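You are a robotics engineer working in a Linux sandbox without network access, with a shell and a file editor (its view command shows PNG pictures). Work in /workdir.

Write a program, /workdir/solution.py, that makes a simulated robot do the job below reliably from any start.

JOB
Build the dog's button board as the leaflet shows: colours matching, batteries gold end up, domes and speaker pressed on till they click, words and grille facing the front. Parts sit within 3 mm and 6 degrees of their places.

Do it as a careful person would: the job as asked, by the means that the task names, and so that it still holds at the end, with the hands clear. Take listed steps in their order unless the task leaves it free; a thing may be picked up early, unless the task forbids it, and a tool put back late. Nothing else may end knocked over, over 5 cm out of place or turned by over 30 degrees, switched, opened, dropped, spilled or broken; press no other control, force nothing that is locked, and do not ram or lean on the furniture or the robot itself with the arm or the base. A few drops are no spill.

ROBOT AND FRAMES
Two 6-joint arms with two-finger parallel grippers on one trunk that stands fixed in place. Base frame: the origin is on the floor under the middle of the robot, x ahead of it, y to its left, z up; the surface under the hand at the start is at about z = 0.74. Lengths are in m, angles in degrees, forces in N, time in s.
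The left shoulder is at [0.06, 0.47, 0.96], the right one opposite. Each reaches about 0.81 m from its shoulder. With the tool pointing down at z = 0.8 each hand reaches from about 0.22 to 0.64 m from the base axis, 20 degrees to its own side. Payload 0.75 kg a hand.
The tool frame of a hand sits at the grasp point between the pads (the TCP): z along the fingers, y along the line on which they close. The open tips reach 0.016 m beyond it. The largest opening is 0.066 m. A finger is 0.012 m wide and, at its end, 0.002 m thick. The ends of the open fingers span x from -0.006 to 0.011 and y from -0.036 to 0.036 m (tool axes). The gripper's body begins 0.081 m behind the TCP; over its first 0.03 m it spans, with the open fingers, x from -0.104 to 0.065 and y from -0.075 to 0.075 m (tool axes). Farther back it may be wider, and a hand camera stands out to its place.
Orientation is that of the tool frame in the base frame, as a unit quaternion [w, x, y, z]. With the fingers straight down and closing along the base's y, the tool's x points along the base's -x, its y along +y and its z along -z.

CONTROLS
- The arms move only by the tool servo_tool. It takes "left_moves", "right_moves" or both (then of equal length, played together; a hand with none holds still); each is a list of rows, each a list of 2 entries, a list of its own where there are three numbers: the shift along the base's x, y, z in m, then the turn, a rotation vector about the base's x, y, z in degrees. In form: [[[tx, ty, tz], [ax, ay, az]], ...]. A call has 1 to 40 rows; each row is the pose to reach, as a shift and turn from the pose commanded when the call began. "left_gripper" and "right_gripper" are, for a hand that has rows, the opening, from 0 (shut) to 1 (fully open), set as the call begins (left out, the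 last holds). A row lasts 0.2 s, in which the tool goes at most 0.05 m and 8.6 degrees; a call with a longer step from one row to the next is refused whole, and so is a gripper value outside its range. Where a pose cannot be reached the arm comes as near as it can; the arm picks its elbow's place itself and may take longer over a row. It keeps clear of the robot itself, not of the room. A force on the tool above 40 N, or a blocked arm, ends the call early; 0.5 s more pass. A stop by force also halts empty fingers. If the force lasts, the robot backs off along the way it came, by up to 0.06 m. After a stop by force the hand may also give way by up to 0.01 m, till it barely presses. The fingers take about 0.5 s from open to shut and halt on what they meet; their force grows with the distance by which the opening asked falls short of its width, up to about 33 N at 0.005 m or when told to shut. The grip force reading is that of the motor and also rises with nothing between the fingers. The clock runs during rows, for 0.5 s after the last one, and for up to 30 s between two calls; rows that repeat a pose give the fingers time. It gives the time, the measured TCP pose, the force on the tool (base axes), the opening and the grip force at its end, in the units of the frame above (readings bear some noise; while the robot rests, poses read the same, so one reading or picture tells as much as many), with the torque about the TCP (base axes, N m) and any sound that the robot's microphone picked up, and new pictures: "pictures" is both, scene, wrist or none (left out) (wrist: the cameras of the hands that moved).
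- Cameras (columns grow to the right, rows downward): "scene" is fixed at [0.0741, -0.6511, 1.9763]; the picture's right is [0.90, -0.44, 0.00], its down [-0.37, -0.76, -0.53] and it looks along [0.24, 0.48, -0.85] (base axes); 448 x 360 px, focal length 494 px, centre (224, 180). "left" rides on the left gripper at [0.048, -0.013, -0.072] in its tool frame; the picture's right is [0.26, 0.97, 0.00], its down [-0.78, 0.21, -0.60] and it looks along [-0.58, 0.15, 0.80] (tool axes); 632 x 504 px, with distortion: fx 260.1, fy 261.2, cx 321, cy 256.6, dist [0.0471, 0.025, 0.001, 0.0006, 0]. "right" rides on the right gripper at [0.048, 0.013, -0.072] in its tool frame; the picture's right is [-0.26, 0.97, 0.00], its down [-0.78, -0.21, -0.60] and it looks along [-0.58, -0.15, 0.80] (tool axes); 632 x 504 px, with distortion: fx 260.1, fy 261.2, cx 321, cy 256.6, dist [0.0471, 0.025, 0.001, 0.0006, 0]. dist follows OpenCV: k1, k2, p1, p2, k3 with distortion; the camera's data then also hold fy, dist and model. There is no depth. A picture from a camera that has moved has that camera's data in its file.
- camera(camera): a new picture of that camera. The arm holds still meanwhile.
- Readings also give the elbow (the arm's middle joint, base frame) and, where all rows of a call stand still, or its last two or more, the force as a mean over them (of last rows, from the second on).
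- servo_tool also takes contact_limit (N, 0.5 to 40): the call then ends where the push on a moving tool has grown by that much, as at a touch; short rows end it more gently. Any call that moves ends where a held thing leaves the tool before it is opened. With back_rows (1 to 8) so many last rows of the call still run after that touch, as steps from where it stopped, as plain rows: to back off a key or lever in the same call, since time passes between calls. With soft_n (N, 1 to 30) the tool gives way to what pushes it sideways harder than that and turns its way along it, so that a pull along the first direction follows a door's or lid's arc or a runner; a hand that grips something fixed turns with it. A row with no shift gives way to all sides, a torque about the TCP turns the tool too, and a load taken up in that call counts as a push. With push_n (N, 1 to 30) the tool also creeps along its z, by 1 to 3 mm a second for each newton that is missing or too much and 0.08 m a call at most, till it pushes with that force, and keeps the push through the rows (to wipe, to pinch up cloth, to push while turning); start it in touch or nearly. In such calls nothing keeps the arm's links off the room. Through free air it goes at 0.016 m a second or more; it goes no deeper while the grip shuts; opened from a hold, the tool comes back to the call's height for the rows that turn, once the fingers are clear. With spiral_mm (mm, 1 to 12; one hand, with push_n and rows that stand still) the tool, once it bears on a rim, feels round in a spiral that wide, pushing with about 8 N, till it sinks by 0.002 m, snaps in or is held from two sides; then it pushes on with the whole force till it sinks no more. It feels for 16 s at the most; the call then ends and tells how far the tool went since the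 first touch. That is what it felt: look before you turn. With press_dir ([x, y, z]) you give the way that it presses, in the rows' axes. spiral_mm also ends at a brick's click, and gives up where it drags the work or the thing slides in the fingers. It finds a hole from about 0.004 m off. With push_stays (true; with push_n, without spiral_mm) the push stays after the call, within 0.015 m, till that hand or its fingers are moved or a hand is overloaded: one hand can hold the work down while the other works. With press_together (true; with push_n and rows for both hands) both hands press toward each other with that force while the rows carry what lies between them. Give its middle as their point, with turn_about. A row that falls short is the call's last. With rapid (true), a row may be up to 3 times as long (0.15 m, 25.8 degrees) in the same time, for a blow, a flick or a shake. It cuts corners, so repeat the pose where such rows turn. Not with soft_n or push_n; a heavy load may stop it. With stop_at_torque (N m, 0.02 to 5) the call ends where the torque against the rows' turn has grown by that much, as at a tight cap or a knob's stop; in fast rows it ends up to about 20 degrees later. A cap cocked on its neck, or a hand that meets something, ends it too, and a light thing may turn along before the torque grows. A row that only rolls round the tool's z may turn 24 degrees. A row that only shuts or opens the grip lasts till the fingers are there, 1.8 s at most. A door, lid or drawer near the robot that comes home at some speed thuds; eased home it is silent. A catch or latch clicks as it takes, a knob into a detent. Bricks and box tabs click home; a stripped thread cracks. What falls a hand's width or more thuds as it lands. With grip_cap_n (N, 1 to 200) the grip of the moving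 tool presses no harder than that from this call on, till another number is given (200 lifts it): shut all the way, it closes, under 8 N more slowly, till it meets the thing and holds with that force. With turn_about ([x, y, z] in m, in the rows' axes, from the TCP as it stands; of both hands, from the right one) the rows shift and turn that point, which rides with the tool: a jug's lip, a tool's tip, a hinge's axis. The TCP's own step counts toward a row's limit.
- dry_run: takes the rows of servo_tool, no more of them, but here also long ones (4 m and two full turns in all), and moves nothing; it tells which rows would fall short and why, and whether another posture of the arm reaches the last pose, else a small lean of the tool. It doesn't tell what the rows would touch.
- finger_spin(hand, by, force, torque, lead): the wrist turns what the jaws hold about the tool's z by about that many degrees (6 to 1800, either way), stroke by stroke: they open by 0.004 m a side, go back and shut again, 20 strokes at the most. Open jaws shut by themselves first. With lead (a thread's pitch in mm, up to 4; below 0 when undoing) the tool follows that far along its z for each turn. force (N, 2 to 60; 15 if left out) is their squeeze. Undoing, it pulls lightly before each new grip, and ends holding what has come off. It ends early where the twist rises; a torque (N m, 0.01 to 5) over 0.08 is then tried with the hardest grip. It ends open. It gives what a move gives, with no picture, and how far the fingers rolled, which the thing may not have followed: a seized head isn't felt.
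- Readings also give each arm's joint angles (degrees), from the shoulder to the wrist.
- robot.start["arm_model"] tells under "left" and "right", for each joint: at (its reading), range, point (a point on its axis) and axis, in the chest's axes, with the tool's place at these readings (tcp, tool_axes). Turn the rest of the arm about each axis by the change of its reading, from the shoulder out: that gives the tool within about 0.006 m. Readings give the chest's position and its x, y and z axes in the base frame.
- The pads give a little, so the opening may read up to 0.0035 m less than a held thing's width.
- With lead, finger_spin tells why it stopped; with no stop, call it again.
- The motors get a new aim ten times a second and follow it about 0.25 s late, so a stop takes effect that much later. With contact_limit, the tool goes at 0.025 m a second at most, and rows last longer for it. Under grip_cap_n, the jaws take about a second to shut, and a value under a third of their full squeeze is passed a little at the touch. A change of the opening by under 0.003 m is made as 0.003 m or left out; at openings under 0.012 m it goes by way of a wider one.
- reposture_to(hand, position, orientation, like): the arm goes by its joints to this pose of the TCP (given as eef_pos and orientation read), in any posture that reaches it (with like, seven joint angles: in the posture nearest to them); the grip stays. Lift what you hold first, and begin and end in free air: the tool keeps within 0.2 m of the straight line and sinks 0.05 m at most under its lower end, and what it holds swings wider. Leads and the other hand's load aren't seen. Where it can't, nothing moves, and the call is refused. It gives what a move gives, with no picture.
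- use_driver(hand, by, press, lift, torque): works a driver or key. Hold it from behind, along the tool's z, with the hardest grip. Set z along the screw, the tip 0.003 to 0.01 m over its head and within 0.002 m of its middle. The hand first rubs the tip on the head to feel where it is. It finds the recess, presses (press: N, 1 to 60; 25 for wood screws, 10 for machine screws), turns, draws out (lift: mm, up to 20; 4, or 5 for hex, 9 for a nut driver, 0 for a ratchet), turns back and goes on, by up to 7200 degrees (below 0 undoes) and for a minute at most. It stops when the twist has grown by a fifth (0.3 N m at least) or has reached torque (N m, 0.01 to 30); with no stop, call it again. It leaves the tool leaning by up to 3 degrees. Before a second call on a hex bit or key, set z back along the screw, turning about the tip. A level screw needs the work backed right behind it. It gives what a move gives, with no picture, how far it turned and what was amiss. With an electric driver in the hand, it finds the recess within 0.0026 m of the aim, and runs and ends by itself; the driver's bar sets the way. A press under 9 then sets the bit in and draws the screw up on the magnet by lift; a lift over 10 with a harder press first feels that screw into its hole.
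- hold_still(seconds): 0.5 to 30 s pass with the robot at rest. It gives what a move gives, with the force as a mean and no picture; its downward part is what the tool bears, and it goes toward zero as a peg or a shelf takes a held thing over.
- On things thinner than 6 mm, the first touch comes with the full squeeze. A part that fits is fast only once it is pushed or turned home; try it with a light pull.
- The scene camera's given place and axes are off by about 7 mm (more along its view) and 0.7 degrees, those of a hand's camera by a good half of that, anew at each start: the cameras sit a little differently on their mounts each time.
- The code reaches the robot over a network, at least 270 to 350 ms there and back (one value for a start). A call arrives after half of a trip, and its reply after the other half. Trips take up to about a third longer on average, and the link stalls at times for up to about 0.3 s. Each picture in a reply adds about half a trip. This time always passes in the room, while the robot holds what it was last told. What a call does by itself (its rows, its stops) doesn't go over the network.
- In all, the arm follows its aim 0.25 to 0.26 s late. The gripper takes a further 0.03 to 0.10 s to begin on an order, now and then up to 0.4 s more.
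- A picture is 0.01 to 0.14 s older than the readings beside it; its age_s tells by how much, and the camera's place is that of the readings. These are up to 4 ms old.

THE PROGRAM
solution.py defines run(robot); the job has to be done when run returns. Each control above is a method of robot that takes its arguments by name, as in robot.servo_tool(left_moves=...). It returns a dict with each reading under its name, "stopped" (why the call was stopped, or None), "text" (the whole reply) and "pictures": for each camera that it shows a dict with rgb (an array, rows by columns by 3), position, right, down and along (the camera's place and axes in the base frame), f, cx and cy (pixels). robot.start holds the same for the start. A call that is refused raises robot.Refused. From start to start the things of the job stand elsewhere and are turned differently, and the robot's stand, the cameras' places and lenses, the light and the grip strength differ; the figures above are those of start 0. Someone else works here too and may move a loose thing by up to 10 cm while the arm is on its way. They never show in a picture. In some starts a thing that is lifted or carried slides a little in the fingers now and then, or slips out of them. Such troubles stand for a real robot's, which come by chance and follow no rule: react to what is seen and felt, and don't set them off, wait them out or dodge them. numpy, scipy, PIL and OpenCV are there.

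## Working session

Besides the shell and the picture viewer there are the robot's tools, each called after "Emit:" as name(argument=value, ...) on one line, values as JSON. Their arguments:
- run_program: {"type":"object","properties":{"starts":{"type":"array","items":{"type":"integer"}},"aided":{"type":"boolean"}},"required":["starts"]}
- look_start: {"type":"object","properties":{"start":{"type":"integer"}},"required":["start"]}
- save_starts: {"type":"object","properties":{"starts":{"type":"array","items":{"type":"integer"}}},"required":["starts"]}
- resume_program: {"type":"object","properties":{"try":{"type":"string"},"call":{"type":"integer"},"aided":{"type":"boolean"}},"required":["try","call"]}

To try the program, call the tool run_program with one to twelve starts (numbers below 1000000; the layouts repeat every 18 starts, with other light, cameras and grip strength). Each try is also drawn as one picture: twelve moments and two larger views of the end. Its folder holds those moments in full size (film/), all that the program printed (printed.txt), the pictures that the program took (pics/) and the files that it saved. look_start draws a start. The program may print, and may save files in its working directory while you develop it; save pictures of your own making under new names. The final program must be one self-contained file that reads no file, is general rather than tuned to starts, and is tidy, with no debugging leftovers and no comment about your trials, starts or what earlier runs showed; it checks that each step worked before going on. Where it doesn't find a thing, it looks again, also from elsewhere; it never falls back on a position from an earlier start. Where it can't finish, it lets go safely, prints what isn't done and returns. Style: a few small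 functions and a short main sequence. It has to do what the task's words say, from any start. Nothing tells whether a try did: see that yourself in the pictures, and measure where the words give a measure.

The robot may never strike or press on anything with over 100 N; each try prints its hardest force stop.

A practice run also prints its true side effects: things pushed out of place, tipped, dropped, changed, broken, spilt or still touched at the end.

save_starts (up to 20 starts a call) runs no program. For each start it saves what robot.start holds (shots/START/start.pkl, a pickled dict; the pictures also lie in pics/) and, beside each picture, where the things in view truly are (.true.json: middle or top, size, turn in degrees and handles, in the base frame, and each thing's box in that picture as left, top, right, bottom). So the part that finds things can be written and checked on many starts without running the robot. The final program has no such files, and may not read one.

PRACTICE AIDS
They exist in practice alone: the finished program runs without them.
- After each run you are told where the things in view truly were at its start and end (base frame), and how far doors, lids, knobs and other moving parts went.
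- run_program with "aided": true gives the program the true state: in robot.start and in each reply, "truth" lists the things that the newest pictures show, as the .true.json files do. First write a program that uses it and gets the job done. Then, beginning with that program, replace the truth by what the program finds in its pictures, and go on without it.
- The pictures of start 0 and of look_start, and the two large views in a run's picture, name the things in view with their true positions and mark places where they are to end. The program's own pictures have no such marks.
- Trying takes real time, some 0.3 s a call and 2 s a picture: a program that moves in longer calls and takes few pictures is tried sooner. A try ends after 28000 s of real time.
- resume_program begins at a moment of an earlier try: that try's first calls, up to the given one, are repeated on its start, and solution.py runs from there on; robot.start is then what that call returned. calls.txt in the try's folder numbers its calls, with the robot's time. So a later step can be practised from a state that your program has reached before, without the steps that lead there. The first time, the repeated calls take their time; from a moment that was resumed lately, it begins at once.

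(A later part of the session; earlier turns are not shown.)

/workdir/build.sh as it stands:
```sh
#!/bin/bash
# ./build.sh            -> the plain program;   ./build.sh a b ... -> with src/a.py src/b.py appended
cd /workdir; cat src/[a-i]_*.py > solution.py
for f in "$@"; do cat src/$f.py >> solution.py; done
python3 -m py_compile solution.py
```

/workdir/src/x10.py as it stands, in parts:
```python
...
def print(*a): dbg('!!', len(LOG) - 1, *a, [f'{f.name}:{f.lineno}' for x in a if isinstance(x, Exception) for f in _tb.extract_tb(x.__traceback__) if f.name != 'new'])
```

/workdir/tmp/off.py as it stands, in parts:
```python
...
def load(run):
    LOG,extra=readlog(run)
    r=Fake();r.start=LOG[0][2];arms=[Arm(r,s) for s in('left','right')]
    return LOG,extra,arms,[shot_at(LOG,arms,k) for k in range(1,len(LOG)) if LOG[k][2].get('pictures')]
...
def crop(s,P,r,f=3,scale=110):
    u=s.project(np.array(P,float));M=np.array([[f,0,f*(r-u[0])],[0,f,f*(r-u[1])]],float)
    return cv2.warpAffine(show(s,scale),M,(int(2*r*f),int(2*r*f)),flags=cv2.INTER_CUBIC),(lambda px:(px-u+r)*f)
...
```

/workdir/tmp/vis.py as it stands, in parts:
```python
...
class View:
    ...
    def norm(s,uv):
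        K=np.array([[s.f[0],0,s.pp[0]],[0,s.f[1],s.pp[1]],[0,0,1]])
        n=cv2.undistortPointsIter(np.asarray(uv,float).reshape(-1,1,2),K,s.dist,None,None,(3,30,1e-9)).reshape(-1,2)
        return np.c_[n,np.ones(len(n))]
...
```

```bash
cd /workdir && ./build.sh && wc -l solution.py && grep -n "truth\|dev_log\|pickle\|open(" solution.py | head; ls runs | tail -5; ls src
```

```text
1733 solution.py
038_start89
038_start91
038_start93
038_start95
038_start96
a_geom.py
b_arm.py
c_vision.py
d_board.py
dev_log.py
e_things.py
f_plan.py
g_moves.py
h_bench.py
i_job.py
x1.py
x10.py
x2.py
x3.py
x4.py
x5.py
x6.py
x7.py
x8.py
x9.py
```

```bash
cd /workdir && cat src/i_job.py
```

```text
# ---------------------------------------------------------------- handling a part

PUSHES = {"base": [9], "battery": [9], "dome": [9, 14, 19, 23, 27]}
PRESSES = {"battery": [6, 12], "dome": [8, 14, 20, 25, 30, 34], "speaker": [8, 14, 20, 25, 30, 34]}


def recognise(thing, shots, spread, least=0.5):
    """Fit a part to close pictures. Returns whether it is there."""
    shares = fit(thing, shots, spread, 10)
    found = len(shares) > 0 and (np.median if thing.kind == "speaker" else max)(shares) > least
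    if found and thing.kind == "dome":
        thing.known |= read_word(thing, shots)
    return found


def sight(thing, shot):
    """Fit a loose part to a close picture, as it rested or else leaning on something."""
    start = thing.pose
    if recognise(thing, [shot], thing.freedom * [1, 1, 0, 0, 0, 1]):
        return True
    thing.pose = start
    return recognise(thing, [shot], np.maximum(thing.freedom, [0, 0, 4, 8, 8, 0]), 0.7)


def check_hold(thing, move):
    """Follow a held part with the hand; the fingers close further once it is gone."""
    thing.pose = move.arm.tool() @ inv(move.grip)
    if move.arm.opening < move.width - 7:
        raise Lost(f"the {thing} slipped out")


def pick(bench, thing, move):
    """Close the fingers on a part, and note the grip that they got."""
    arm = move.arm
    bench.go(arm, arm.over(thing.pose @ move.grip, HOVER), bench.terrain(), hand(OPEN), opening=OPEN)
    before = thing.pose
    if not sight(thing, Shot(arm)):
        raise Lost(f"the {thing} is not where it was")
    if norm(gap(before, thing.pose)) > 8:
        raise Trouble(f"the {thing} has moved")
    tool = thing.pose @ move.grip
    arm.move(arm.over(tool, 30), opening=jaws(move.width))
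    if not arm.descend(tool):
        raise Lost(f"something is in the way at the {thing}")
    arm.rest(4, opening=0)
    if not -6 < arm.opening - move.width < 1.5:
        raise Lost(f"the fingers missed the {thing}")
    held = inv(arm.tool()) @ thing.pose
    held[Y, 3] = inv(move.grip)[Y, 3]
    move.grip = inv(held)


def inspect(thing, move, shot):
    """Measure the grip on a held part, which may have slid or swung between the fingers."""
    check_hold(thing, move)
    tool, expected = move.arm.tool(), thing.pose
    spread = np.array([2, 2, 0.7, 1, 1, thing.kind == "speaker" or not thing.upright])
    share = fit(thing, [shot], spread).sum()
    best, pose = max(share + 0.15, 0.75), thing.pose if share > 0.45 else expected
    for x, z, swing in sorted(product((0, -8, 8, -16, 16), (0, 8, 16), (0, -18, 18)), key=norm):
        if best < 0.8:
            thing.pose = tool @ shift(x, 0, z) @ inv(PAD) @ turn(Y, swing) @ PAD @ inv(move.grip)
            share = fit(thing, [shot], 4 * (spread > 0), 10).sum()
            best, pose = (share, thing.pose) if share > best else (best, pose)
    thing.pose = pose
    if thing.kind == "dome":
        thing.known |= read_word(thing, [shot])
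    move.grip = inv(thing.pose) @ tool


def rim(thing, move):
    """The tool's pose at which a held part begins to enter its place."""
    return shift(z=ENTRY[thing.kind] * move.final) @ move.tool


def carry(bench, thing, move):
    """Bring a held part over its target and look at both. Returns whether they are as expected."""
    arm, board, aim = move.arm, bench.board, move.tool
    load = np.vstack([hand(move.width), apply(inv(move.grip), SOLIDS[thing.kind][::3])])
    bench.go(arm, arm.over(rim(thing, move), 34), bench.terrain(thing), load)
    shot, before = Shot(arm), board.pose
    inspect(thing, move, shot)
    if move.final:
        board.follow([shot.without(thing.solid)])
        move.target = board.pose @ inv(before) @ move.target
    return norm(gap(aim, move.tool)) < 6


def enter_slot(board, move, slack):
    """Dip the leaning speaker's corner into the slot and draw it into the slot's corner.

    Returns whether it then sinks in; it rights itself when it is let go.
    """
    arm = move.arm
    for way in board.pose[:2, [Y, X]].T:
        arm.slide(*way * np.sign(way @ move.target[:2, Z]) * 4.5)
    before = (arm.tool() - move.tool)[Z, 3]
    arm.push([6, 9])
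    after = (arm.tool() - move.tool)[Z, 3]
    return after < 2.3 + slack or after < min(before - 1, 3.5)


def put(bench, thing, move, attempt=0):
    """Lower a held part onto its target and push it home. Returns False if it stays too high."""
    arm, clicks, speaker = move.arm, move.arm.clicks, thing.kind == "speaker"

    def sunk():
        return arm.clicks > clicks or (arm.tool() - move.tool)[Z, 3] < SUNK[thing.kind]

    arm.descend(rim(thing, move), (4.5 if speaker else ENTRY[thing.kind]) if move.final else 2.5)
    check_hold(thing, move)
    if not move.final:
        return (arm.tool() - move.tool)[Z, 3] < 3.5
    if speaker:
        return enter_slot(bench.board, move, 2.2 * bool(attempt))
    if not sunk():
        arm.push([6])
    if sunk() and arm.clicks == clicks:
        arm.push(PUSHES[thing.kind])
    return sunk()


def let_go(arm, opening):
    """Open the fingers and draw them up clear, rocking them if a tip is caught."""
    arm.relax()
    arm.rest(3, opening=opening)
    clear = arm.raised(arm.tool(), np.clip(TABLE + 140 - arm.tool()[Z, 3], 1, HOVER))
    for rock in (0, 12, -12, 0):
        with suppress(Trouble):
            return arm.move(clear @ turn(Y, rock), step=10)


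def measure(board, thing, shots):
    """Find from pictures how a part sits in its seat. Returns whether it is there."""
    board.follow([shot.without(1.1 * (thing.solid - thing.middle) + thing.middle) for shot in shots])
    seated = replace(thing, pose=board.seat(thing), fitted=True)
    found = recognise(seated, shots, (1, 1, 3, 3, 3, 2 * (thing.kind == "speaker")), 0.65)
    if found:
        thing.pose, thing.known = seated.pose, seated.known
    return found


def examine(bench, thing, shots):
    """Measure how a part sits, and look closer if it seems to be out of its seat."""
    if not measure(bench.board, thing, shots) or bench.board.fault(thing) == "out":
        if not measure(bench.board, thing, bench.circle(thing.middle, 170)):
            raise Lost(f"the {thing} is not in its seat")


def verify(bench, thing, arm, final=True):
    """Check with pictures where a part is that was just let go."""
    arm.rest(2, opening=OPEN)
    shot = Shot(arm)
    if final:
        examine(bench, thing, [shot] + bench.overlook(arm))
    elif not sight(thing, shot):
        raise Lost(f"the {thing} is not where it was put")


def deliver(bench, thing, move, planned):
    """Get a held part to its target, or to another if need be. Returns the move that was made."""
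    for attempt in range(5):
        if norm(gap(planned, move.tool)) > 8 or np.isnan(move.arm.joints(move.tool, SPARE / 3)).any():
            move = plan(bench, thing, holding=move)
            planned = move.tool
        if move.cost == np.inf:
            raise Trouble(f"the {thing} can't be brought on in this grip")
        if not carry(bench, thing, move):
            continue
        if put(bench, thing, move, attempt):
            return move
        move.arm.move(move.arm.raised(move.arm.tool(), HOVER), step=12)
        if not move.final:
            bench.bare &= norm(GRID - thing.middle[:2], axis=-1) > 20
            raise Trouble(f"something is in the way of setting the {thing} down")
    raise Trouble(f"the {thing} would not go in")


def transfer(bench, thing, move):
    """Take a part to the move's target; if it cannot get there, put it back."""
    arm, planned = move.arm, move.tool
    pick(bench, thing, move)
    origin, clicks = thing.pose, arm.clicks
    bench.board.clicked.discard(str(thing))
    bench.board.presses[str(thing)] = 0
    try:
        arm.move(arm.raised(arm.tool(), 30), step=12)
        inspect(thing, move, Shot(arm))
        move = deliver(bench, thing, move, planned)
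    except Trouble:
        arm.rest(3)
        check_hold(thing, move)
        back = replace(move, target=origin, final=False)
        carry(bench, thing, back)
        put(bench, thing, back)
        thing.pose = origin
        raise
    if arm.clicks > clicks:
        bench.board.clicked.add(str(thing))
    let_go(arm, jaws(move.width))
    thing.pose = move.target
    verify(bench, thing, arm, move.final)


def press(bench, thing):
    """Press on the top of a part with shut fingertips."""
    azimuth, tilt = np.array(list(product(range(-90, 91, 10), range(0, 51, 5)))).T
    top = thing.middle + thing.middle - thing.pose[:3, 3]
    tools, terrain = shift(*top) @ downward(azimuth, tilt) @ shift(-2.5, 0, -16), bench.terrain(thing)
    costs = np.array([effort(arm, terrain, tools, 0) for arm in bench.arms])
    if costs.min() == np.inf:
        raise Trouble(f"there is no room to press on the {thing}")
    a, k = np.unravel_index(costs.argmin(), costs.shape)
    arm, clicks = bench.arms[a], bench.arms[a].clicks
    bench.go(arm, arm.over(tools[k], 34), bench.terrain(), hand(OPEN), opening=0)
    arm.descend(tools[k], 2.5)
    if arm.clicks == clicks:
        arm.push(PRESSES[thing.kind])
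    bench.board.presses[str(thing)] += 1
    if arm.clicks > clicks:
        bench.board.clicked.add(str(thing))
    arm.move(arm.raised(arm.tool(), HOVER - 12), step=10)
    verify(bench, thing, arm)


def twist(bench, thing, move):
    """Turn a dome on its seat until its word is square to the front."""
    seated = replace(thing, fitted=True)
    pick(bench, seated, move)
    angle = gap(seated.pose, bench.board.seat(thing))[5]
    angles = np.linspace(0, angle, 4 + int(abs(angle) / 5))[1:]
    move.arm.creep(seated.pose @ turn(Z, angles) @ inv(seated.pose) @ move.arm.tool())
    let_go(move.arm, jaws(move.width))
    verify(bench, thing, move.arm)


def face_speaker(bench, speaker):
    """Look at the speaker's broad faces until its grille is seen."""
    if abs(speaker.pose[Z, X]) > 0.7:
        speaker.known = read_grille(speaker, bench.circle(speaker.middle, 170))
        return
    arms = sorted(bench.arms, key=lambda arm: norm(arm.shoulder - speaker.middle))
    for arm, side in product(arms, (1, -1)):
        with suppress(Trouble):
            if not speaker.known:
                shot = bench.look(arm, speaker.middle, 150, bearing(side * speaker.pose[:3, X]), 5, 40)
                fit(speaker, [shot], speaker.freedom / 3)
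                speaker.known = read_grille(speaker, [shot])


# ---------------------------------------------------------------- the job

def advance(bench, thing, move):
    """Take a part one step nearer to being home."""
    board = bench.board
    fault = board.fault(thing)
    if fault == "out":
        transfer(bench, thing, move)
        bench.stops.append(thing.middle)
    elif fault == "high":
        press(bench, thing)
    elif fault == "askew":
        twist(bench, thing, move)
    if not board.fault(thing):
        thing.fitted, thing.pose = True, board.seat(thing)
        board.parts.append(thing)
        bench.stops.clear()


def recover(bench, thing, move, trouble):
    """After a step that failed, free the hands, and forget a part that is gone."""
    print(trouble)
    for arm in bench.busy:
        with suppress(Trouble):
            if abs(arm.opening - move.width) < 4:
                arm.feel()
            let_go(arm, max(arm.opening, jaws(move.width)))
    if isinstance(trouble, Lost):
        bench.things.remove(thing)
    elif move.final:
        bench.board.follow(bench.overlook(move.arm))
    else:
        bench.update(bench.circle(move.target[:3, 3], 240))


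def options(bench, kind):
    """The next move for each loose part of a kind that can be got on with."""
    for thing in bench.loose(kind):
        if kind == "speaker" and not thing.known:
            face_speaker(bench, thing)
    moves = {thing: plan(bench, thing) for thing in bench.loose(kind)}
    return {thing: move for thing, move in moves.items()
            if move.cost < np.inf or bench.board.fault(thing) in ("high", None)}


def choose(costs, last):
    """The part to go on with: the most awkward, unless that had better wait for more room."""
    fair = [thing for thing in costs if costs[thing] < 12] or [min(costs, key=costs.get)]
    return last if last in fair else max(fair, key=costs.get)


def fit_all(bench, kind):
    """Fit the parts of one kind."""
    thing, place, tries = None, bench.board.pose[:3, 3], 4 * COUNTS[kind] + 10
    while bench.due(kind):
        if tries <= 0:
            raise Trouble(f"not every {kind} could be fitted")
        bench.search(kind, place)
        moves = options(bench, kind)
        tries -= 1 if moves else 9
        if not moves:
            bench.doubt(kind)
            continue
        thing = choose({other: move.cost for other, move in moves.items()}, thing)
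        move, tool = moves[thing], thing.pose @ moves[thing].grip
        try:
            advance(bench, thing, move)
        except Trouble as trouble:
            recover(bench, thing, move, trouble)
            move.arm.failed.append(tool)
            place = np.r_[thing.middle[:2], TABLE]


def review(bench, kind):
    """Look at the fitted parts of a kind from both sides, and count those as loose that are not right."""
    board, shots = bench.board, bench.overlook(*bench.arms)
    for thing in [part for part in board.parts if part.kind == kind]:
        try:
            examine(bench, thing, shots)
            thing.fitted = not board.fault(thing)
        except Lost:
            thing.fitted = False
            bench.things.remove(thing)
        if thing.fitted:
            thing.pose = board.seat(thing)
        else:
            board.parts.remove(thing)


def complete(bench, kind):
    """Carry out one step of the leaflet, and check it."""
    fit_all(bench, kind)
    review(bench, kind)
    fit_all(bench, kind)


def draw_near(bench):
    """If the slot lies at the end of both arms' reach, slide the board a little closer by a base."""
    board, start = bench.board, bench.board.slot[:2, 3]
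    shoulder = min((arm.shoulder[:2] for arm in bench.arms), key=lambda point: norm(point - start))
    goal = start + (shoulder - start) * np.clip(norm(shoulder - start) - 665, 0, 28) / norm(shoulder - start)
    for _ in range(3):
        way = goal - board.slot[:2, 3]
        base = min((part for part in board.parts if part.kind == "base"),
                   key=lambda part: norm(part.middle[:2] - shoulder))
        if way @ (goal - start) <= 12 * norm(goal - start) or (move := plan(bench, base)).cost == np.inf:
            break
        with suppress(Trouble):
            pick(bench, replace(base), move)
            move.arm.move(shift(*way, -3) @ move.arm.tool(), step=4)
            move.arm.push(PUSHES["base"])
        let_go(move.arm, OPEN)
        bench.bare &= np.roll(bench.bare, np.int32(way / CELL), (0, 1))     # the tray may be pushed along
        complete(bench, "base")


def run(robot):
    bench = Bench(robot)
    try:
        bench.survey()
        complete(bench, "base")
        complete(bench, "battery")
        draw_near(bench)
        complete(bench, "dome")
        complete(bench, "speaker")
        complete(bench, "dome")
    except Trouble as trouble:
        print(f"Stopped, as {trouble}. Not fitted:", {kind: bench.due(kind) for kind in COUNTS})
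    for arm in list(bench.busy):
        with suppress(Trouble):
            bench.park(arm)
```

Emit:
run_program(starts=[100,101,102,103,104,105])

```text
start 100: the program ran to its end; ended at 1567 s after 969 calls; force stops 0; side effects: none; picture: runs/039_start100/film.png
truly, at the start (base frame, m): button board middle [0.521, 0.031, 0.749], turned -91.0 degrees; red button base middle [0.592, 0.211, 0.75], turned -81.0 degrees; short battery middle [0.479, 0.272, 0.753], turned 4.0 degrees; yellow button base middle [0.407, 0.253, 0.75], turned -19.0 degrees; short battery middle [0.324, 0.293, 0.753], turned 8.0 degrees; blue button base middle [0.642, 0.306, 0.75], turned -80.0 degrees; short battery middle [0.529, 0.291, 0.753], turned -11.0 degrees; green button base middle [0.624, 0.391, 0.75], turned 41.0 degrees; short battery middle [0.401, 0.192, 0.753], turned -152.0 degrees; orange button base middle [0.504, 0.384, 0.75], turned -60.0 degrees; short battery middle [0.394, -0.015, 0.748], turned -90.0 degrees; purple button base middle [0.364, 0.357, 0.75], turned -155.0 degrees; short battery middle [0.323, 0.134, 0.753], turned 136.0 degrees; red dome middle [0.439, -0.266, 0.751], turned -92.0 degrees; yellow dome middle [0.673, -0.259, 0.751], turned -121.0 degrees; blue dome middle [0.421, -0.16, 0.751], turned -90.0 degrees
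truly, at the end (base frame, m): button board middle [0.506, 0.045, 0.749], turned -89.0 degrees; red button base middle [0.522, 0.123, 0.761], turned -90.0 degrees; yellow button base middle [0.524, 0.044, 0.761], turned -29.0 degrees; blue button base middle [0.525, -0.034, 0.761], turned -100.0 degrees; green button base middle [0.444, 0.122, 0.761], turned -72.0 degrees; orange button base middle [0.446, 0.042, 0.761], turned 102.0 degrees; purple button base middle [0.447, -0.035, 0.761], turned 138.0 degrees; red dome middle [0.522, 0.123, 0.778], turned -89.0 degrees; yellow dome middle [0.524, 0.044, 0.778], turned -91.0 degrees; blue dome middle [0.525, -0.034, 0.778], turned -89.0 degrees; green dome middle [0.444, 0.122, 0.778], turned -89.0 degrees; orange dome middle [0.446, 0.042, 0.778], turned -87.0 degrees; purple dome middle [0.447, -0.035, 0.778], turned -87.0 degrees; little speaker middle [0.584, 0.046, 0.774], turned -89.0 degrees; forked post middle [0.475, 0.457, 0.796], turned -92.0 degrees; forked post middle [0.475, 0.517, 0.796], turned -84.0 degrees
the gold battery is not where it was

start 101: the program ran to its end; ended at 1384 s after 866 calls; force stops 0; side effects: none; picture: runs/039_start101/film.png
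truly, at the start (base frame, m): button board middle [0.466, -0.005, 0.749], turned -89.0 degrees; red button base middle [0.52, 0.201, 0.75], turned -97.0 degrees; short battery middle [0.311, 0.231, 0.753], turned 154.0 degrees; yellow button base middle [0.436, 0.225, 0.75], turned -83.0 degrees; short battery middle [0.309, 0.175, 0.753], turned 123.0 degrees; blue button base middle [0.559, 0.291, 0.75], turned 102.0 degrees; short battery middle [0.262, -0.123, 0.753], turned 126.0 degrees; green button base middle [0.648, 0.28, 0.75], turned -107.0 degrees; short battery middle [0.357, 0.152, 0.753], turned -102.0 degrees; orange button base middle [0.47, 0.349, 0.75], turned 88.0 degrees; short battery middle [0.253, -0.264, 0.753], turned -83.0 degrees; purple button base middle [0.364, 0.353, 0.75], turned 84.0 degrees; short battery middle [0.27, 0.035, 0.753], turned 82.0 degrees; red dome middle [0.373, -0.293, 0.751], turned -79.0 degrees; yellow dome middle [0.619, -0.306, 0.751], turned -108.0 degrees; blue dome middle [0.374, -0.209, 0.751], turned 7.0 degrees
truly, at the end (base frame, m): button board middle [0.464, -0.006, 0.749], turned -89.0 degrees; red button base middle [0.481, 0.072, 0.761], turned -106.0 degrees; yellow button base middle [0.482, -0.006, 0.761], turned -89.0 degrees; blue button base middle [0.484, -0.083, 0.761], turned 52.0 degrees; green button base middle [0.402, 0.07, 0.761], turned -149.0 degrees; orange button base middle [0.405, -0.008, 0.761], turned -151.0 degrees; purple button base middle [0.406, -0.086, 0.761], turned -5.0 degrees; red dome middle [0.481, 0.072, 0.778], turned -88.0 degrees; yellow dome middle [0.482, -0.006, 0.778], turned -91.0 degrees; blue dome middle [0.484, -0.083, 0.778], turned -89.0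 degrees; green dome middle [0.402, 0.07, 0.778], turned -89.0 degrees; orange dome middle [0.405, -0.008, 0.778], turned -89.0 degrees; purple dome middle [0.406, -0.086, 0.778], turned -90.0 degrees; little speaker middle [0.542, -0.004, 0.774], turned -89.0 degrees; forked post middle [0.425, 0.468, 0.796], turned -84.0 degrees; forked post middle [0.425, 0.408, 0.796], turned -92.0 degrees
the yellow base is not where it was
the green base slipped out

start 102: the program ran to its end; ended at 1494 s after 918 calls; force stops 0; side effects: none; picture: runs/039_start102/film.png
truly, at the start (base frame, m): button board middle [0.52, 0.14, 0.749], turned -90.0 degrees; red button base middle [0.542, 0.5, 0.75], turned 96.0 degrees; short battery middle [0.507, 0.353, 0.753], turned -68.0 degrees; yellow button base middle [0.44, 0.312, 0.75], turned -85.0 degrees; short battery middle [0.406, 0.455, 0.753], turned -20.0 degrees; blue button base middle [0.694, 0.413, 0.75], turned 125.0 degrees; short battery middle [0.39, 0.063, 0.753], turned -85.0 degrees; green button base middle [0.579, 0.34, 0.75], turned -82.0 degrees; short battery middle [0.384, 0.315, 0.753], turned 180.0 degrees; orange button base middle [0.395, 0.526, 0.75], turned 87.0 degrees; short battery middle [0.305, 0.008, 0.753], turned 140.0 degrees; purple button base middle [0.528, 0.415, 0.75], turned 1.0 degrees; short battery middle [0.326, 0.096, 0.748], turned -89.0 degrees; red dome middle [0.431, -0.152, 0.751], turned -81.0 degrees; yellow dome middle [0.61, -0.141, 0.751], turned -137.0 degrees; blue dome middle [0.435, -0.065, 0.751], turned -92.0 degrees
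truly, at the end (base frame, m): button board middle [0.519, 0.14, 0.749], turned -90.0 degrees; red button base middle [0.537, 0.218, 0.761], turned -15.0 degrees; yellow button base middle [0.537, 0.14, 0.761], turned -85.0 degrees; blue button base middle [0.537, 0.063, 0.761], turned 114.0 degrees; green button base middle [0.459, 0.219, 0.761], turned -102.0 degrees; orange button base middle [0.458, 0.141, 0.761], turned 147.0 degrees; purple button base middle [0.459, 0.061, 0.761], turned -38.0 degrees; red dome middle [0.537, 0.218, 0.778], turned -89.0 degrees; yellow dome middle [0.537, 0.14, 0.778], turned -90.0 degrees; blue dome middle [0.537, 0.063, 0.778], turned -92.0 degrees; green dome middle [0.459, 0.219, 0.778], turned -91.0 degrees; orange dome middle [0.458, 0.141, 0.778], turned -90.0 degrees; purple dome middle [0.459, 0.061, 0.778], turned -89.0 degrees; little speaker middle [0.597, 0.14, 0.774], turned -90.0 degrees; forked post middle [0.475, 0.558, 0.796], turned -92.0 degrees; forked post middle [0.475, 0.618, 0.796], turned -84.0 degrees

start 103: the program ran to its end; ended at 1650 s after 1014 calls; force stops 0; side effects: none; picture: runs/039_start103/film.png
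truly, at the start (base frame, m): button board middle [0.52, 0.04, 0.749], turned -90.0 degrees; red button base middle [0.587, 0.274, 0.75], turned -116.0 degrees; short battery middle [0.358, 0.291, 0.753], turned -2.0 degrees; yellow button base middle [0.646, 0.386, 0.75], turned 1.0 degrees; short battery middle [0.39, -0.091, 0.753], turned 159.0 degrees; blue button base middle [0.729, 0.306, 0.75], turned -165.0 degrees; short battery middle [0.424, 0.256, 0.753], turned -78.0 degrees; green button base middle [0.484, 0.327, 0.75], turned 84.0 degrees; short battery middle [0.3, 0.116, 0.753], turned 128.0 degrees; orange button base middle [0.572, 0.377, 0.75], turned 7.0 degrees; short battery middle [0.319, 0.007, 0.753], turned 98.0 degrees; purple button base middle [0.389, 0.379, 0.75], turned 21.0 degrees; short battery middle [0.381, 0.071, 0.757], turned 91.0 degrees; red dome middle [0.417, -0.277, 0.751], turned -56.0 degrees; yellow dome middle [0.653, -0.259, 0.751], turned -111.0 degrees; blue dome middle [0.43, -0.159, 0.751], turned -79.0 degrees
truly, at the end (base frame, m): button board middle [0.508, 0.051, 0.749], turned -88.0 degrees; red button base middle [0.523, 0.13, 0.761], turned -133.0 degrees; yellow button base middle [0.525, 0.052, 0.761], turned -97.0 degrees; blue button base middle [0.528, -0.025, 0.761], turned -167.0 degrees; green button base middle [0.445, 0.128, 0.761], turned 63.0 degrees; orange button base middle [0.448, 0.048, 0.761], turned -119.0 degrees; purple button base middle [0.45, -0.029, 0.761], turned -46.0 degrees; red dome middle [0.523, 0.13, 0.778], turned -86.0 degrees; yellow dome middle [0.525, 0.052, 0.778], turned -88.0 degrees; blue dome middle [0.528, -0.025, 0.778], turned -88.0 degrees; green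 dome middle [0.445, 0.128, 0.778], turned -88.0 degrees; orange dome middle [0.448, 0.048, 0.778], turned -89.0 degrees; purple dome middle [0.45, -0.029, 0.778], turned -85.0 degrees; little speaker middle [0.586, 0.054, 0.774], turned -88.0 degrees; forked post middle [0.475, 0.457, 0.796], turned -92.0 degrees; forked post middle [0.475, 0.517, 0.796], turned -84.0 degrees
the orange base is not where it was
the white speaker is not where it was

start 104: the program ran to its end; ended at 1442 s after 887 calls; force stops 0; side effects: none; picture: runs/039_start104/film.png
truly, at the start (base frame, m): button board middle [0.459, 0.088, 0.749], turned -89.0 degrees; red button base middle [0.502, 0.282, 0.75], turned 15.0 degrees; short battery middle [0.371, 0.287, 0.753], turned -58.0 degrees; yellow button base middle [0.293, 0.292, 0.75], turned 116.0 degrees; short battery middle [0.409, 0.296, 0.753], turned 87.0 degrees; blue button base middle [0.625, 0.408, 0.75], turned -55.0 degrees; short battery middle [0.428, 0.248, 0.753], turned 163.0 degrees; green button base middle [0.517, 0.448, 0.75], turned 175.0 degrees; short battery middle [0.288, -0.186, 0.753], turned -19.0 degrees; orange button base middle [0.492, 0.362, 0.75], turned -90.0 degrees; short battery middle [0.265, 0.196, 0.753], turned 168.0 degrees; purple button base middle [0.356, 0.419, 0.75], turned 120.0 degrees; short battery middle [0.279, 0.045, 0.753], turned -31.0 degrees; red dome middle [0.383, -0.182, 0.751], turned -83.0 degrees; yellow dome middle [0.601, -0.189, 0.751], turned -134.0 degrees; blue dome middle [0.374, -0.098, 0.751], turned -79.0 degrees
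truly, at the end (base frame, m): button board middle [0.458, 0.088, 0.749], turned -89.0 degrees; red button base middle [0.474, 0.167, 0.761], turned -3.0 degrees; yellow button base middle [0.475, 0.087, 0.761], turned 117.0 degrees; blue button base middle [0.477, 0.01, 0.761], turned -103.0 degrees; green button base middle [0.396, 0.164, 0.761], turned -153.0 degrees; orange button base middle [0.397, 0.085, 0.761], turned -119.0 degrees; purple button base middle [0.399, 0.008, 0.761], turned 60.0 degrees; red dome middle [0.474, 0.167, 0.778], turned -89.0 degrees; yellow dome middle [0.475, 0.087, 0.778], turned -91.0 degrees; blue dome middle [0.477, 0.01, 0.778], turned -89.0 degrees; green dome middle [0.396, 0.164, 0.778], turned -88.0 degrees; orange dome middle [0.397, 0.085, 0.778], turned -89.0 degrees; purple dome middle [0.399, 0.008, 0.778], turned -89.0 degrees; little speaker middle [0.536, 0.089, 0.774], turned -89.0 degrees; forked post middle [0.425, 0.507, 0.796], turned -92.0 degrees; forked post middle [0.425, 0.567, 0.796], turned -84.0 degrees
the blue dome is not where it was

start 105: the program ran to its end; ended at 1426 s after 891 calls; force stops 0; side effects: none; picture: runs/039_start105/film.png
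truly, at the start (base frame, m): button board middle [0.468, 0.102, 0.749], turned -93.0 degrees; red button base middle [0.583, 0.388, 0.75], turned -73.0 degrees; short battery middle [0.421, 0.414, 0.753], turned 62.0 degrees; yellow button base middle [0.387, 0.28, 0.75], turned -105.0 degrees; short battery middle [0.47, 0.465, 0.753], turned 67.0 degrees; blue button base middle [0.485, 0.399, 0.75], turned 36.0 degrees; short battery middle [0.314, 0.352, 0.753], turned -99.0 degrees; green button base middle [0.501, 0.292, 0.75], turned -73.0 degrees; short battery middle [0.261, 0.008, 0.753], turned 102.0 degrees; orange button base middle [0.314, 0.455, 0.75], turned 63.0 degrees; short battery middle [0.31, -0.019, 0.757], turned 123.0 degrees; purple button base middle [0.386, 0.363, 0.75], turned -90.0 degrees; short battery middle [0.27, 0.093, 0.753], turned -140.0 degrees; red dome middle [0.358, -0.211, 0.751], turned -90.0 degrees; yellow dome middle [0.604, -0.197, 0.751], turned -136.0 degrees; blue dome middle [0.384, -0.112, 0.751], turned -85.0 degrees
truly, at the end (base frame, m): button board middle [0.466, 0.101, 0.749], turned -93.0 degrees; red button base middle [0.488, 0.178, 0.761], turned -96.0 degrees; yellow button base middle [0.484, 0.099, 0.761], turned -105.0 degrees; blue button base middle [0.48, 0.022, 0.761], turned -6.0 degrees; green button base middle [0.411, 0.183, 0.761], turned -96.0 degrees; orange button base middle [0.405, 0.104, 0.761], turned 30.0 degrees; purple button base middle [0.402, 0.026, 0.761], turned -123.0 degrees; red dome middle [0.488, 0.178, 0.778], turned -93.0 degrees; yellow dome middle [0.484, 0.099, 0.778], turned -93.0 degrees; blue dome middle [0.48, 0.022, 0.778], turned -93.0 degrees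; green dome middle [0.411, 0.183, 0.778], turned -93.0 degrees; orange dome middle [0.405, 0.104, 0.778], turned -94.0 degrees; purple dome middle [0.402, 0.026, 0.778], turned -93.0 degrees; little speaker middle [0.544, 0.097, 0.774], turned -93.0 degrees; forked post middle [0.425, 0.507, 0.796], turned -92.0 degrees; forked post middle [0.425, 0.567, 0.796], turned -84.0 degrees
```

```bash
cd /workdir && ls runs/039_start100 runs/039_start100/film && ls runs/039_start100/pics | wc -l && head -20 runs/039_start100/calls.txt && grep -ci click runs/039_start10*/calls.txt; cat runs/039_start101/printed.txt
```

```text
runs/039_start100:
calls.txt
film
film.png
pics
printed.txt
solution.py

runs/039_start100/film:
00_0s.png
01_48s.png
02_85s.png
03_144s.png
04_256s.png
05_354s.png
06_543s.png
07_715s.png
08_883s.png
09_1096s.png
10_1282s.png
11_1567s.png
352
1 0.9 s reposture_to
2 1.9 s reposture_to
3 5.2 s servo_tool
4 7.4 s servo_tool
5 9.0 s servo_tool
6 11.5 s servo_tool
7 13.1 s servo_tool
8 14.9 s servo_tool
9 16.6 s servo_tool
10 19.0 s servo_tool
11 20.6 s servo_tool
12 23.0 s servo_tool
13 24.6 s servo_tool
14 27.4 s servo_tool
15 29.1 s servo_tool
16 31.9 s servo_tool
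17 33.5 s servo_tool
18 35.7 s servo_tool
19 37.3 s servo_tool
20 40.7 s servo_tool
runs/039_start100/calls.txt:0
runs/039_start101/calls.txt:0
runs/039_start102/calls.txt:0
runs/039_start103/calls.txt:0
runs/039_start104/calls.txt:0
runs/039_start105/calls.txt:0
the yellow base is not where it was
the green base slipped out
```

View /workdir/runs/039_start101/film.png

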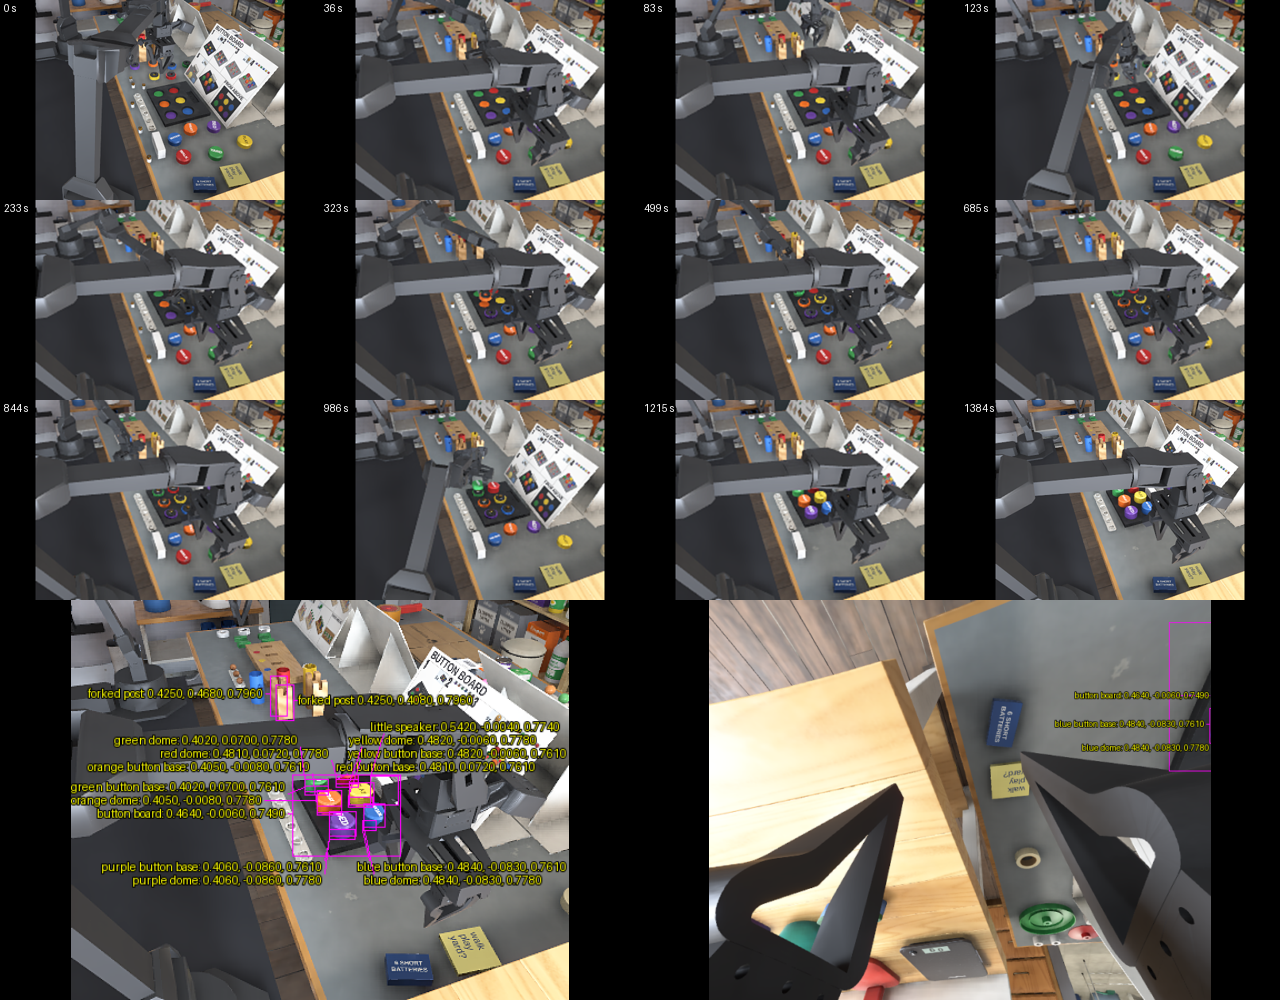

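```bash
cd /workdir && ls runs/039_start101/pics | head -12; ls runs/039_start101/pics | tail -8; cat runs/039_start101/pics/$(ls runs/039_start101/pics | grep json | tail -1); echo; cat src/h_bench.py
```

```text
000_left.json
000_left.png
000_right.json
000_right.png
000_scene.json
000_scene.png
006_left.json
006_left.png
009_left.json
009_left.png
011_left.json
011_left.png
918_right.json
918_right.png
920_right.json
920_right.png
923_left.json
923_left.png
926_right.json
926_right.png
{"position": [0.3451, -0.0395, 1.0032], "right": [-0.1608, 0.9824, 0.0954], "down": [0.6721, 0.0383, 0.7395], "along": [0.7228, 0.183, -0.6664], "f": 260.1, "cx": 321.0, "cy": 256.6, "fy": 261.2, "dist": [0.0471, 0.025, 0.001, 0.0006, 0], "model": "radial", "age_s": 0.051}
# ---------------------------------------------------------------- the work bench

# Views for the left arm, mirrored for the right: x and y from the board, distance, azimuth, tilt, ray.
BOARD_VIEWS = [(-21, 0, 300, 40, 0, 30), (-21, 0, 260, 5, -5, 38), (-21, 0, 230, -15, 15, 8),
               (-21, 0, 250, -45, 28, 8), (-21, 0, 280, -45, -20, 40), (-21, 0, 250, -80, 20, 8),
               (-21, 0, 250, -95, 0, 36), (-21, 0, 260, -145, -15, 8)]
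TABLE_VIEWS = [(-200, 40, 280, -20, -20, 12), (-190, 130, 260, 15, 5, 10), (-200, 230, 300, -10, -20, 12),
               (-190, 300, 260, 10, 0, 14), (-190, 400, 300, -25, -20, 12), (-70, 370, 280, 20, -20, 12),
               (-60, 220, 260, 0, -15, 12), (50, 250, 280, 10, 0, 10), (110, 380, 300, -20, -15, 14)]
SECOND_VIEWS = [(x, y, 230, 25, -10, 22) for x, y in ((-180, 0), (-170, 140), (-170, 270), (-50, 290), (80, 310))]
LEAFLET_VIEWS = [(110, 50, 300, 0, 10, 10), (110, 160, 280, -20, 10, 10)]
SEATS = {"base": 0.0, "battery": 4.0, "dome": 16.0}     # a part's foot above its socket's floor
SLOT = np.array([78.15, 0.0, SOCKET_FLOOR - TABLE])
SUNK = {"base": 3.5, "battery": 8.5, "dome": 4.5, "speaker": 5.5}       # lower than this, it is in
COUNTS = {"base": 6, "battery": 6, "dome": 6, "speaker": 1}


class Board:
    """The board, its sockets by colour, and the parts fitted to it, which move with it."""

    def __init__(self, pose, sockets):
        self.pose, self.sockets, self.parts = pose, sockets, []
        self.clicked = set()        # the names of the parts that were heard to click home
        self.presses = Counter()    # how often each has been pressed since it was put on

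    @property
    def slot(self):
        return self.pose @ shift(*SLOT)

    def traces(self, shot, pose):
        for colour, socket in self.sockets.items():
            stack = [part for part in self.parts if part.colour == colour]
            if stack:
                yield from stack[-1].traces(shot, pose @ shift(*socket) @ shift(z=SEATS[stack[-1].kind]))
            else:
                yield *shot.outline(apply(pose, socket + DISC)), colour

    def spot(self, shots):
        """Rough poses that put at least four sockets under patches of their colours."""
        for shot in shots:
            patches = [(socket, middle) for colour, socket in self.sockets.items()
                       for middle, narrow, wide in shot.blobs(colour, BOARD_TOP + 6) if 32 < narrow and wide < 85]
            for (a, at), (b, bt) in combinations(patches, 2):
                pose = shift(*at[:2], self.pose[Z, 3]) @ turn(Z, bearing(bt - at) - bearing(b - a)) @ shift(*-a[:2])
                if sum(norm((apply(pose, socket)[0] - middle)[:2]) < 12 for socket, middle in patches) >= 4:
                    yield pose

    def follow(self, shots):
        """Keep up with the board as it slides. Returns False if the pictures show that it has gone."""
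        before, found = self.pose, False
        for self.pose in chain([before], self.spot(shots)):
            shares = fit(self, shots, (3, 3, 0.5, 0, 0, 1.5), 12)
            if found := max(shares, default=0) > 0.45:
                break
        self.pose = shift(z=before[Z, 3] - self.pose[Z, 3]) @ self.pose if found else before
        for part in self.parts:
            part.pose = self.pose @ inv(before) @ part.pose
        return found or not len(shares)

    def covers(self, thing):
        return (abs(apply(inv(self.pose), thing.middle)[0, :2]) < BOARD[-1, :2]).all()

    def seats(self, thing):
        """The free poses in which a part would be in its place."""
        if thing.kind == "speaker":
            return self.slot[None]
        taken = [part.pose[:3, 3] for part in self.parts if part.kind == thing.kind and part is not thing]
        seats = [self.pose @ shift(*socket) @ shift(z=SEATS[thing.kind])
                 for colour, socket in self.sockets.items() if thing.colour in (colour, "gold")]
        yaws = [0] if thing.kind == "dome" else range(0, 360, 10)
        return np.array([seat @ turn(Z, yaw) for seat in seats for yaw in yaws
                         if all(norm(seat[:3, 3] - place) > 20 for place in taken)])

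    def seat(self, thing):
        """The seat that is nearest to a part."""
        return min(self.seats(thing), key=lambda seat: norm(gap(seat, thing.pose)))

    def fault(self, thing):
        """What keeps a part from being home: it is "out", "high" or "askew"; or None."""
        miss, snaps = gap(self.seat(thing), thing.pose), thing.kind in ("dome", "speaker")
        tilt = norm((thing.pose - self.pose)[:3, Z]) * 180 / np.pi
        if norm(miss[:2]) > 3.5 or miss[Z] > SUNK[thing.kind] or tilt > (8 if thing.kind == "battery" else 4):
            return "out"
        if str(thing) not in self.clicked if snaps else miss[Z] > 3.5:
            cocked = thing.kind == "speaker" and (abs(miss[5]) > 2.8 or self.presses[str(thing)] and miss[Z] > 2.5)
            return "out" if cocked or self.presses[str(thing)] > 1 else "high"
        return "askew" if thing.kind == "dome" and (abs(miss[5]) > 3 or not thing.known) else None


class Bench:
    """The two arms, and what is known of the table before them."""

    def __init__(self, robot):
        self.arms = [Arm(robot, side) for side in ("left", "right")]
        self.busy = set(self.arms)
        self.things, self.leaflet = [], None
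        self.stops = []         # where parts were set down since the last one was fitted
        self.heights = np.full(GRID.shape[:2], TABLE + 210)

    def terrain(self, *without):
        heights = self.heights.copy()
        if self.leaflet is not None:
            raise_to(heights, apply(self.board.pose, BOARD))
        for thing in self.things:
            if thing not in without:
                raise_to(heights, thing.solid)
        return Terrain(heights)

    def park(self, arm):
        home = shift(330, arm.shoulder[1], 1030) @ downward(0, 0)
        arm.move(*route(arm, self.terrain(), home, hand(OPEN)), step=40)
        self.busy.discard(arm)

    def go(self, arm, pose, terrain, points, **options):
        """Take one arm to a pose, with the other out of its way."""
        for other in self.busy - {arm}:
            self.park(other)
        self.busy.add(arm)
        arm.move(*route(arm, terrain, pose, points), step=40, **options)

    def look(self, arm, target, distance, azimuth, tilt, ray):
        terrain = self.terrain()
        pose = lookout(arm, terrain, target, distance, azimuth, tilt, ray)
        self.go(arm, pose, terrain, hand(OPEN), opening=OPEN)
        shot = Shot(arm)
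        return shot if self.leaflet is None else shot.without(apply(self.leaflet, LEAFLET))

    def looks(self, views):
        """The pictures of those views that an arm can get to."""
        shots = []
        for view in views:
            with suppress(Trouble):
                shots.append(self.look(*view))
        return shots

    def overlook(self, *arms):
        """Pictures of the whole board."""
        middle = apply(self.board.pose, SOCKETS).mean(0)
        return self.looks((arm, middle, 270, arm.heading(middle) / 2, 12, 10) for arm in arms)

    def tour(self, views):
        """Pictures from both hands of the places round the board."""
        return self.looks((arm, (self.board.pose @ shift(x, side * y))[:3, 3], distance, side * azimuth, tilt, ray)
                          for arm, side in zip(self.arms, (1, -1)) for x, y, distance, azimuth, tilt, ray in views)

    def circle(self, target, distance):
        """Pictures of a place from four sides."""
        arm = min(self.arms, key=lambda arm: norm(arm.shoulder - target))
        return self.looks((arm, target, distance, arm.heading(target) + swing, tilt, ray)
                          for swing, tilt, ray in ((0, 15, 10), (50, 0, 28), (0, -15, 10), (-50, 0, 28)))

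    def find_board(self):
        for distance, y, x in product((380, 440), (70, -60, 200), (490, 400, 580)):
            with suppress(Trouble):
                found = spot_board(self.look(self.arms[0], np.array([x, y, TABLE]), distance, -15, 15, 8))
                if found:
                    return Board(*found)
        raise Trouble("the board was not found")

    def survey(self):
        """Look the table over, calibrate the arms on it, and find the parts."""
        for arm in self.arms:
            arm.relax()
        board = self.board = self.find_board()
        self.heights = np.maximum(fixtures(board.pose @ shift(120)), TABLE + 100)
        shots = self.tour(BOARD_VIEWS + TABLE_VIEWS)
        for window in (60, 20, 8):
            calibrate(self.arms, shots, board, [], window)
        try:
            leaflet = find_leaflet(shots, board.pose)
        except Trouble:
            leaflet = find_leaflet(self.tour(LEAFLET_VIEWS), board.pose)
        masked = [shot.without(apply(board.pose @ leaflet, LEAFLET)) for shot in shots]
        self.things = detect(masked, guesses(masked, TABLE), [])
        rounds = [thing for thing in self.things if thing.kind in ("base", "dome")]
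        calibrate(self.arms, shots, board, rounds, 6, by_fingers=True)
        self.leaflet = board.pose @ leaflet
        shots = [shot.without(apply(self.leaflet, LEAFLET)) for shot in shots]
        self.update(shots)
        if any(map(self.missing, COUNTS)):
            shots += self.tour(SECOND_VIEWS)
            self.update(shots)
        self.bare, clutter = find_clutter(shots, board.pose, self.leaflet, self.things)
        self.heights = np.maximum(clutter, fixtures(self.leaflet))

    def update(self, shots):
        """Bring the list of loose parts into line with new pictures."""
        self.board.follow(shots)
        for thing in [thing for thing in self.things if not thing.fitted]:
            shares = fit(thing, nearest(shots, thing), thing.freedom)
            if len(shares) > 1 and shares.max() < 0.5:
                self.things.remove(thing)
        perched = [thing for floor in (BOARD_TOP - 3, BOARD_TOP + 12) for thing in guesses(shots, floor)]
        perched += [Thing("speaker", "white", self.board.slot @ shift(z=2) @ turn(Y, lean)) for lean in (0, -12, 12)]
        self.things = detect(shots, [*guesses(shots, TABLE), *filter(self.board.covers, perched)], self.things)
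        for thing in self.things:
            if thing.kind == "dome" and not thing.fitted:
                thing.known |= read_word(thing, nearest(shots, thing))

    def doubt(self, kind):
        """Forget the loose parts of a kind, and the low clutter round them, which may have been seen wrongly."""
        for thing in self.loose(kind):
            self.things.remove(thing)
            low = (norm(GRID - thing.middle[:2], axis=-1) < 80) & (self.heights < TABLE + 40)
            self.heights[low] = fixtures(self.leaflet)[low]

    def loose(self, kind):
        return [thing for thing in self.things if thing.kind == kind and not thing.fitted]

    def missing(self, kind):
        return COUNTS[kind] - sum(thing.kind == kind for thing in self.things)

    def due(self, kind):
        """How many parts of a kind are still to be fitted."""
        return len(self.loose(kind)) + self.missing(kind)

    def search(self, kind, place):
        """Look for the missing parts of a kind: round a place first, then all over the table."""
        looks = (lambda: self.circle(place, 240), lambda: self.tour(BOARD_VIEWS[2::2] + TABLE_VIEWS),
                 lambda: self.tour(SECOND_VIEWS))
        for look in looks:
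            if self.missing(kind):
                self.update(look())
```

```bash
cd /workdir && cat > tmp/rv.py <<'EOF'
"""Sheet of the review pictures (both hands over the board) of unaided runs: run:x:y ..."""
import sys, glob, json, numpy as np, cv2
from PIL import Image, ImageDraw
which = [int(v) for v in sys.argv[1].split(',')]
rows = []
for arg in sys.argv[2:]:
    run, x, y = arg.split(':'); P = np.array([float(x) - 0.021, float(y), 0.765])
    files = sorted(glob.glob(f'runs/{run}/pics/*_*.json'), key=lambda f: int(f.split('/')[-1].split('_')[0]))
    info = []
    for f in files:
        if 'scene' in f: continue
        c = json.load(open(f)); d = P - np.array(c['position'])
        v = np.array([d @ c['right'], d @ c['down'], d @ c['along']])
        uv = np.array([c['cx'], c['cy']]) + c['f'] * v[:2] / v[2]
        over = 0.235 < np.linalg.norm(d) < 0.31 and abs(uv[0] - 321) < 45 and abs(uv[1] - 205) < 55
        info.append((f, uv, over))
    pairs = [(a, b) for k, (a, b) in enumerate(zip(info, info[1:])) if a[2] and b[2] and 'left' in a[0] and 'right' in b[0] and k > 30]
    print(run, [(a[0].split('/')[-1][:-5], b[0].split('/')[-1][:-5]) for a, b in pairs])
    tiles = []
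    for w in which:
        for f, uv, _ in pairs[w][:1] if len(which) > 1 else pairs[w]:
            im = Image.open(f[:-5] + '.png').convert('RGB').crop((int(uv[0]) - 150, int(uv[1]) - 115, int(uv[0]) + 150, int(uv[1]) + 95)).resize((510, 357), Image.LANCZOS)
            ImageDraw.Draw(im).text((3, 3), run + ' ' + f.split('/')[-1][:-5], fill='magenta')
            tiles.append(np.array(im))
    rows.append(np.hstack(tiles))
Image.fromarray(np.vstack(rows)).save('tmp/a.png')
EOF
python3 tmp/rv.py 1,-1 039_start100:0.51:0.04 039_start101:0.464:-0.006 039_start102:0.519:0.14 039_start103:0.512:0.046 039_start104:0.458:0.088 039_start105:0.466:0.101
```

```text
039_start100 []Traceback (most recent call last):
  File "/workdir/tmp/rv.py", line 21, in <module>
    for f, uv, _ in pairs[w][:1] if len(which) > 1 else pairs[w]:
                    ~~~~~^^^
IndexError: list index out of range
```

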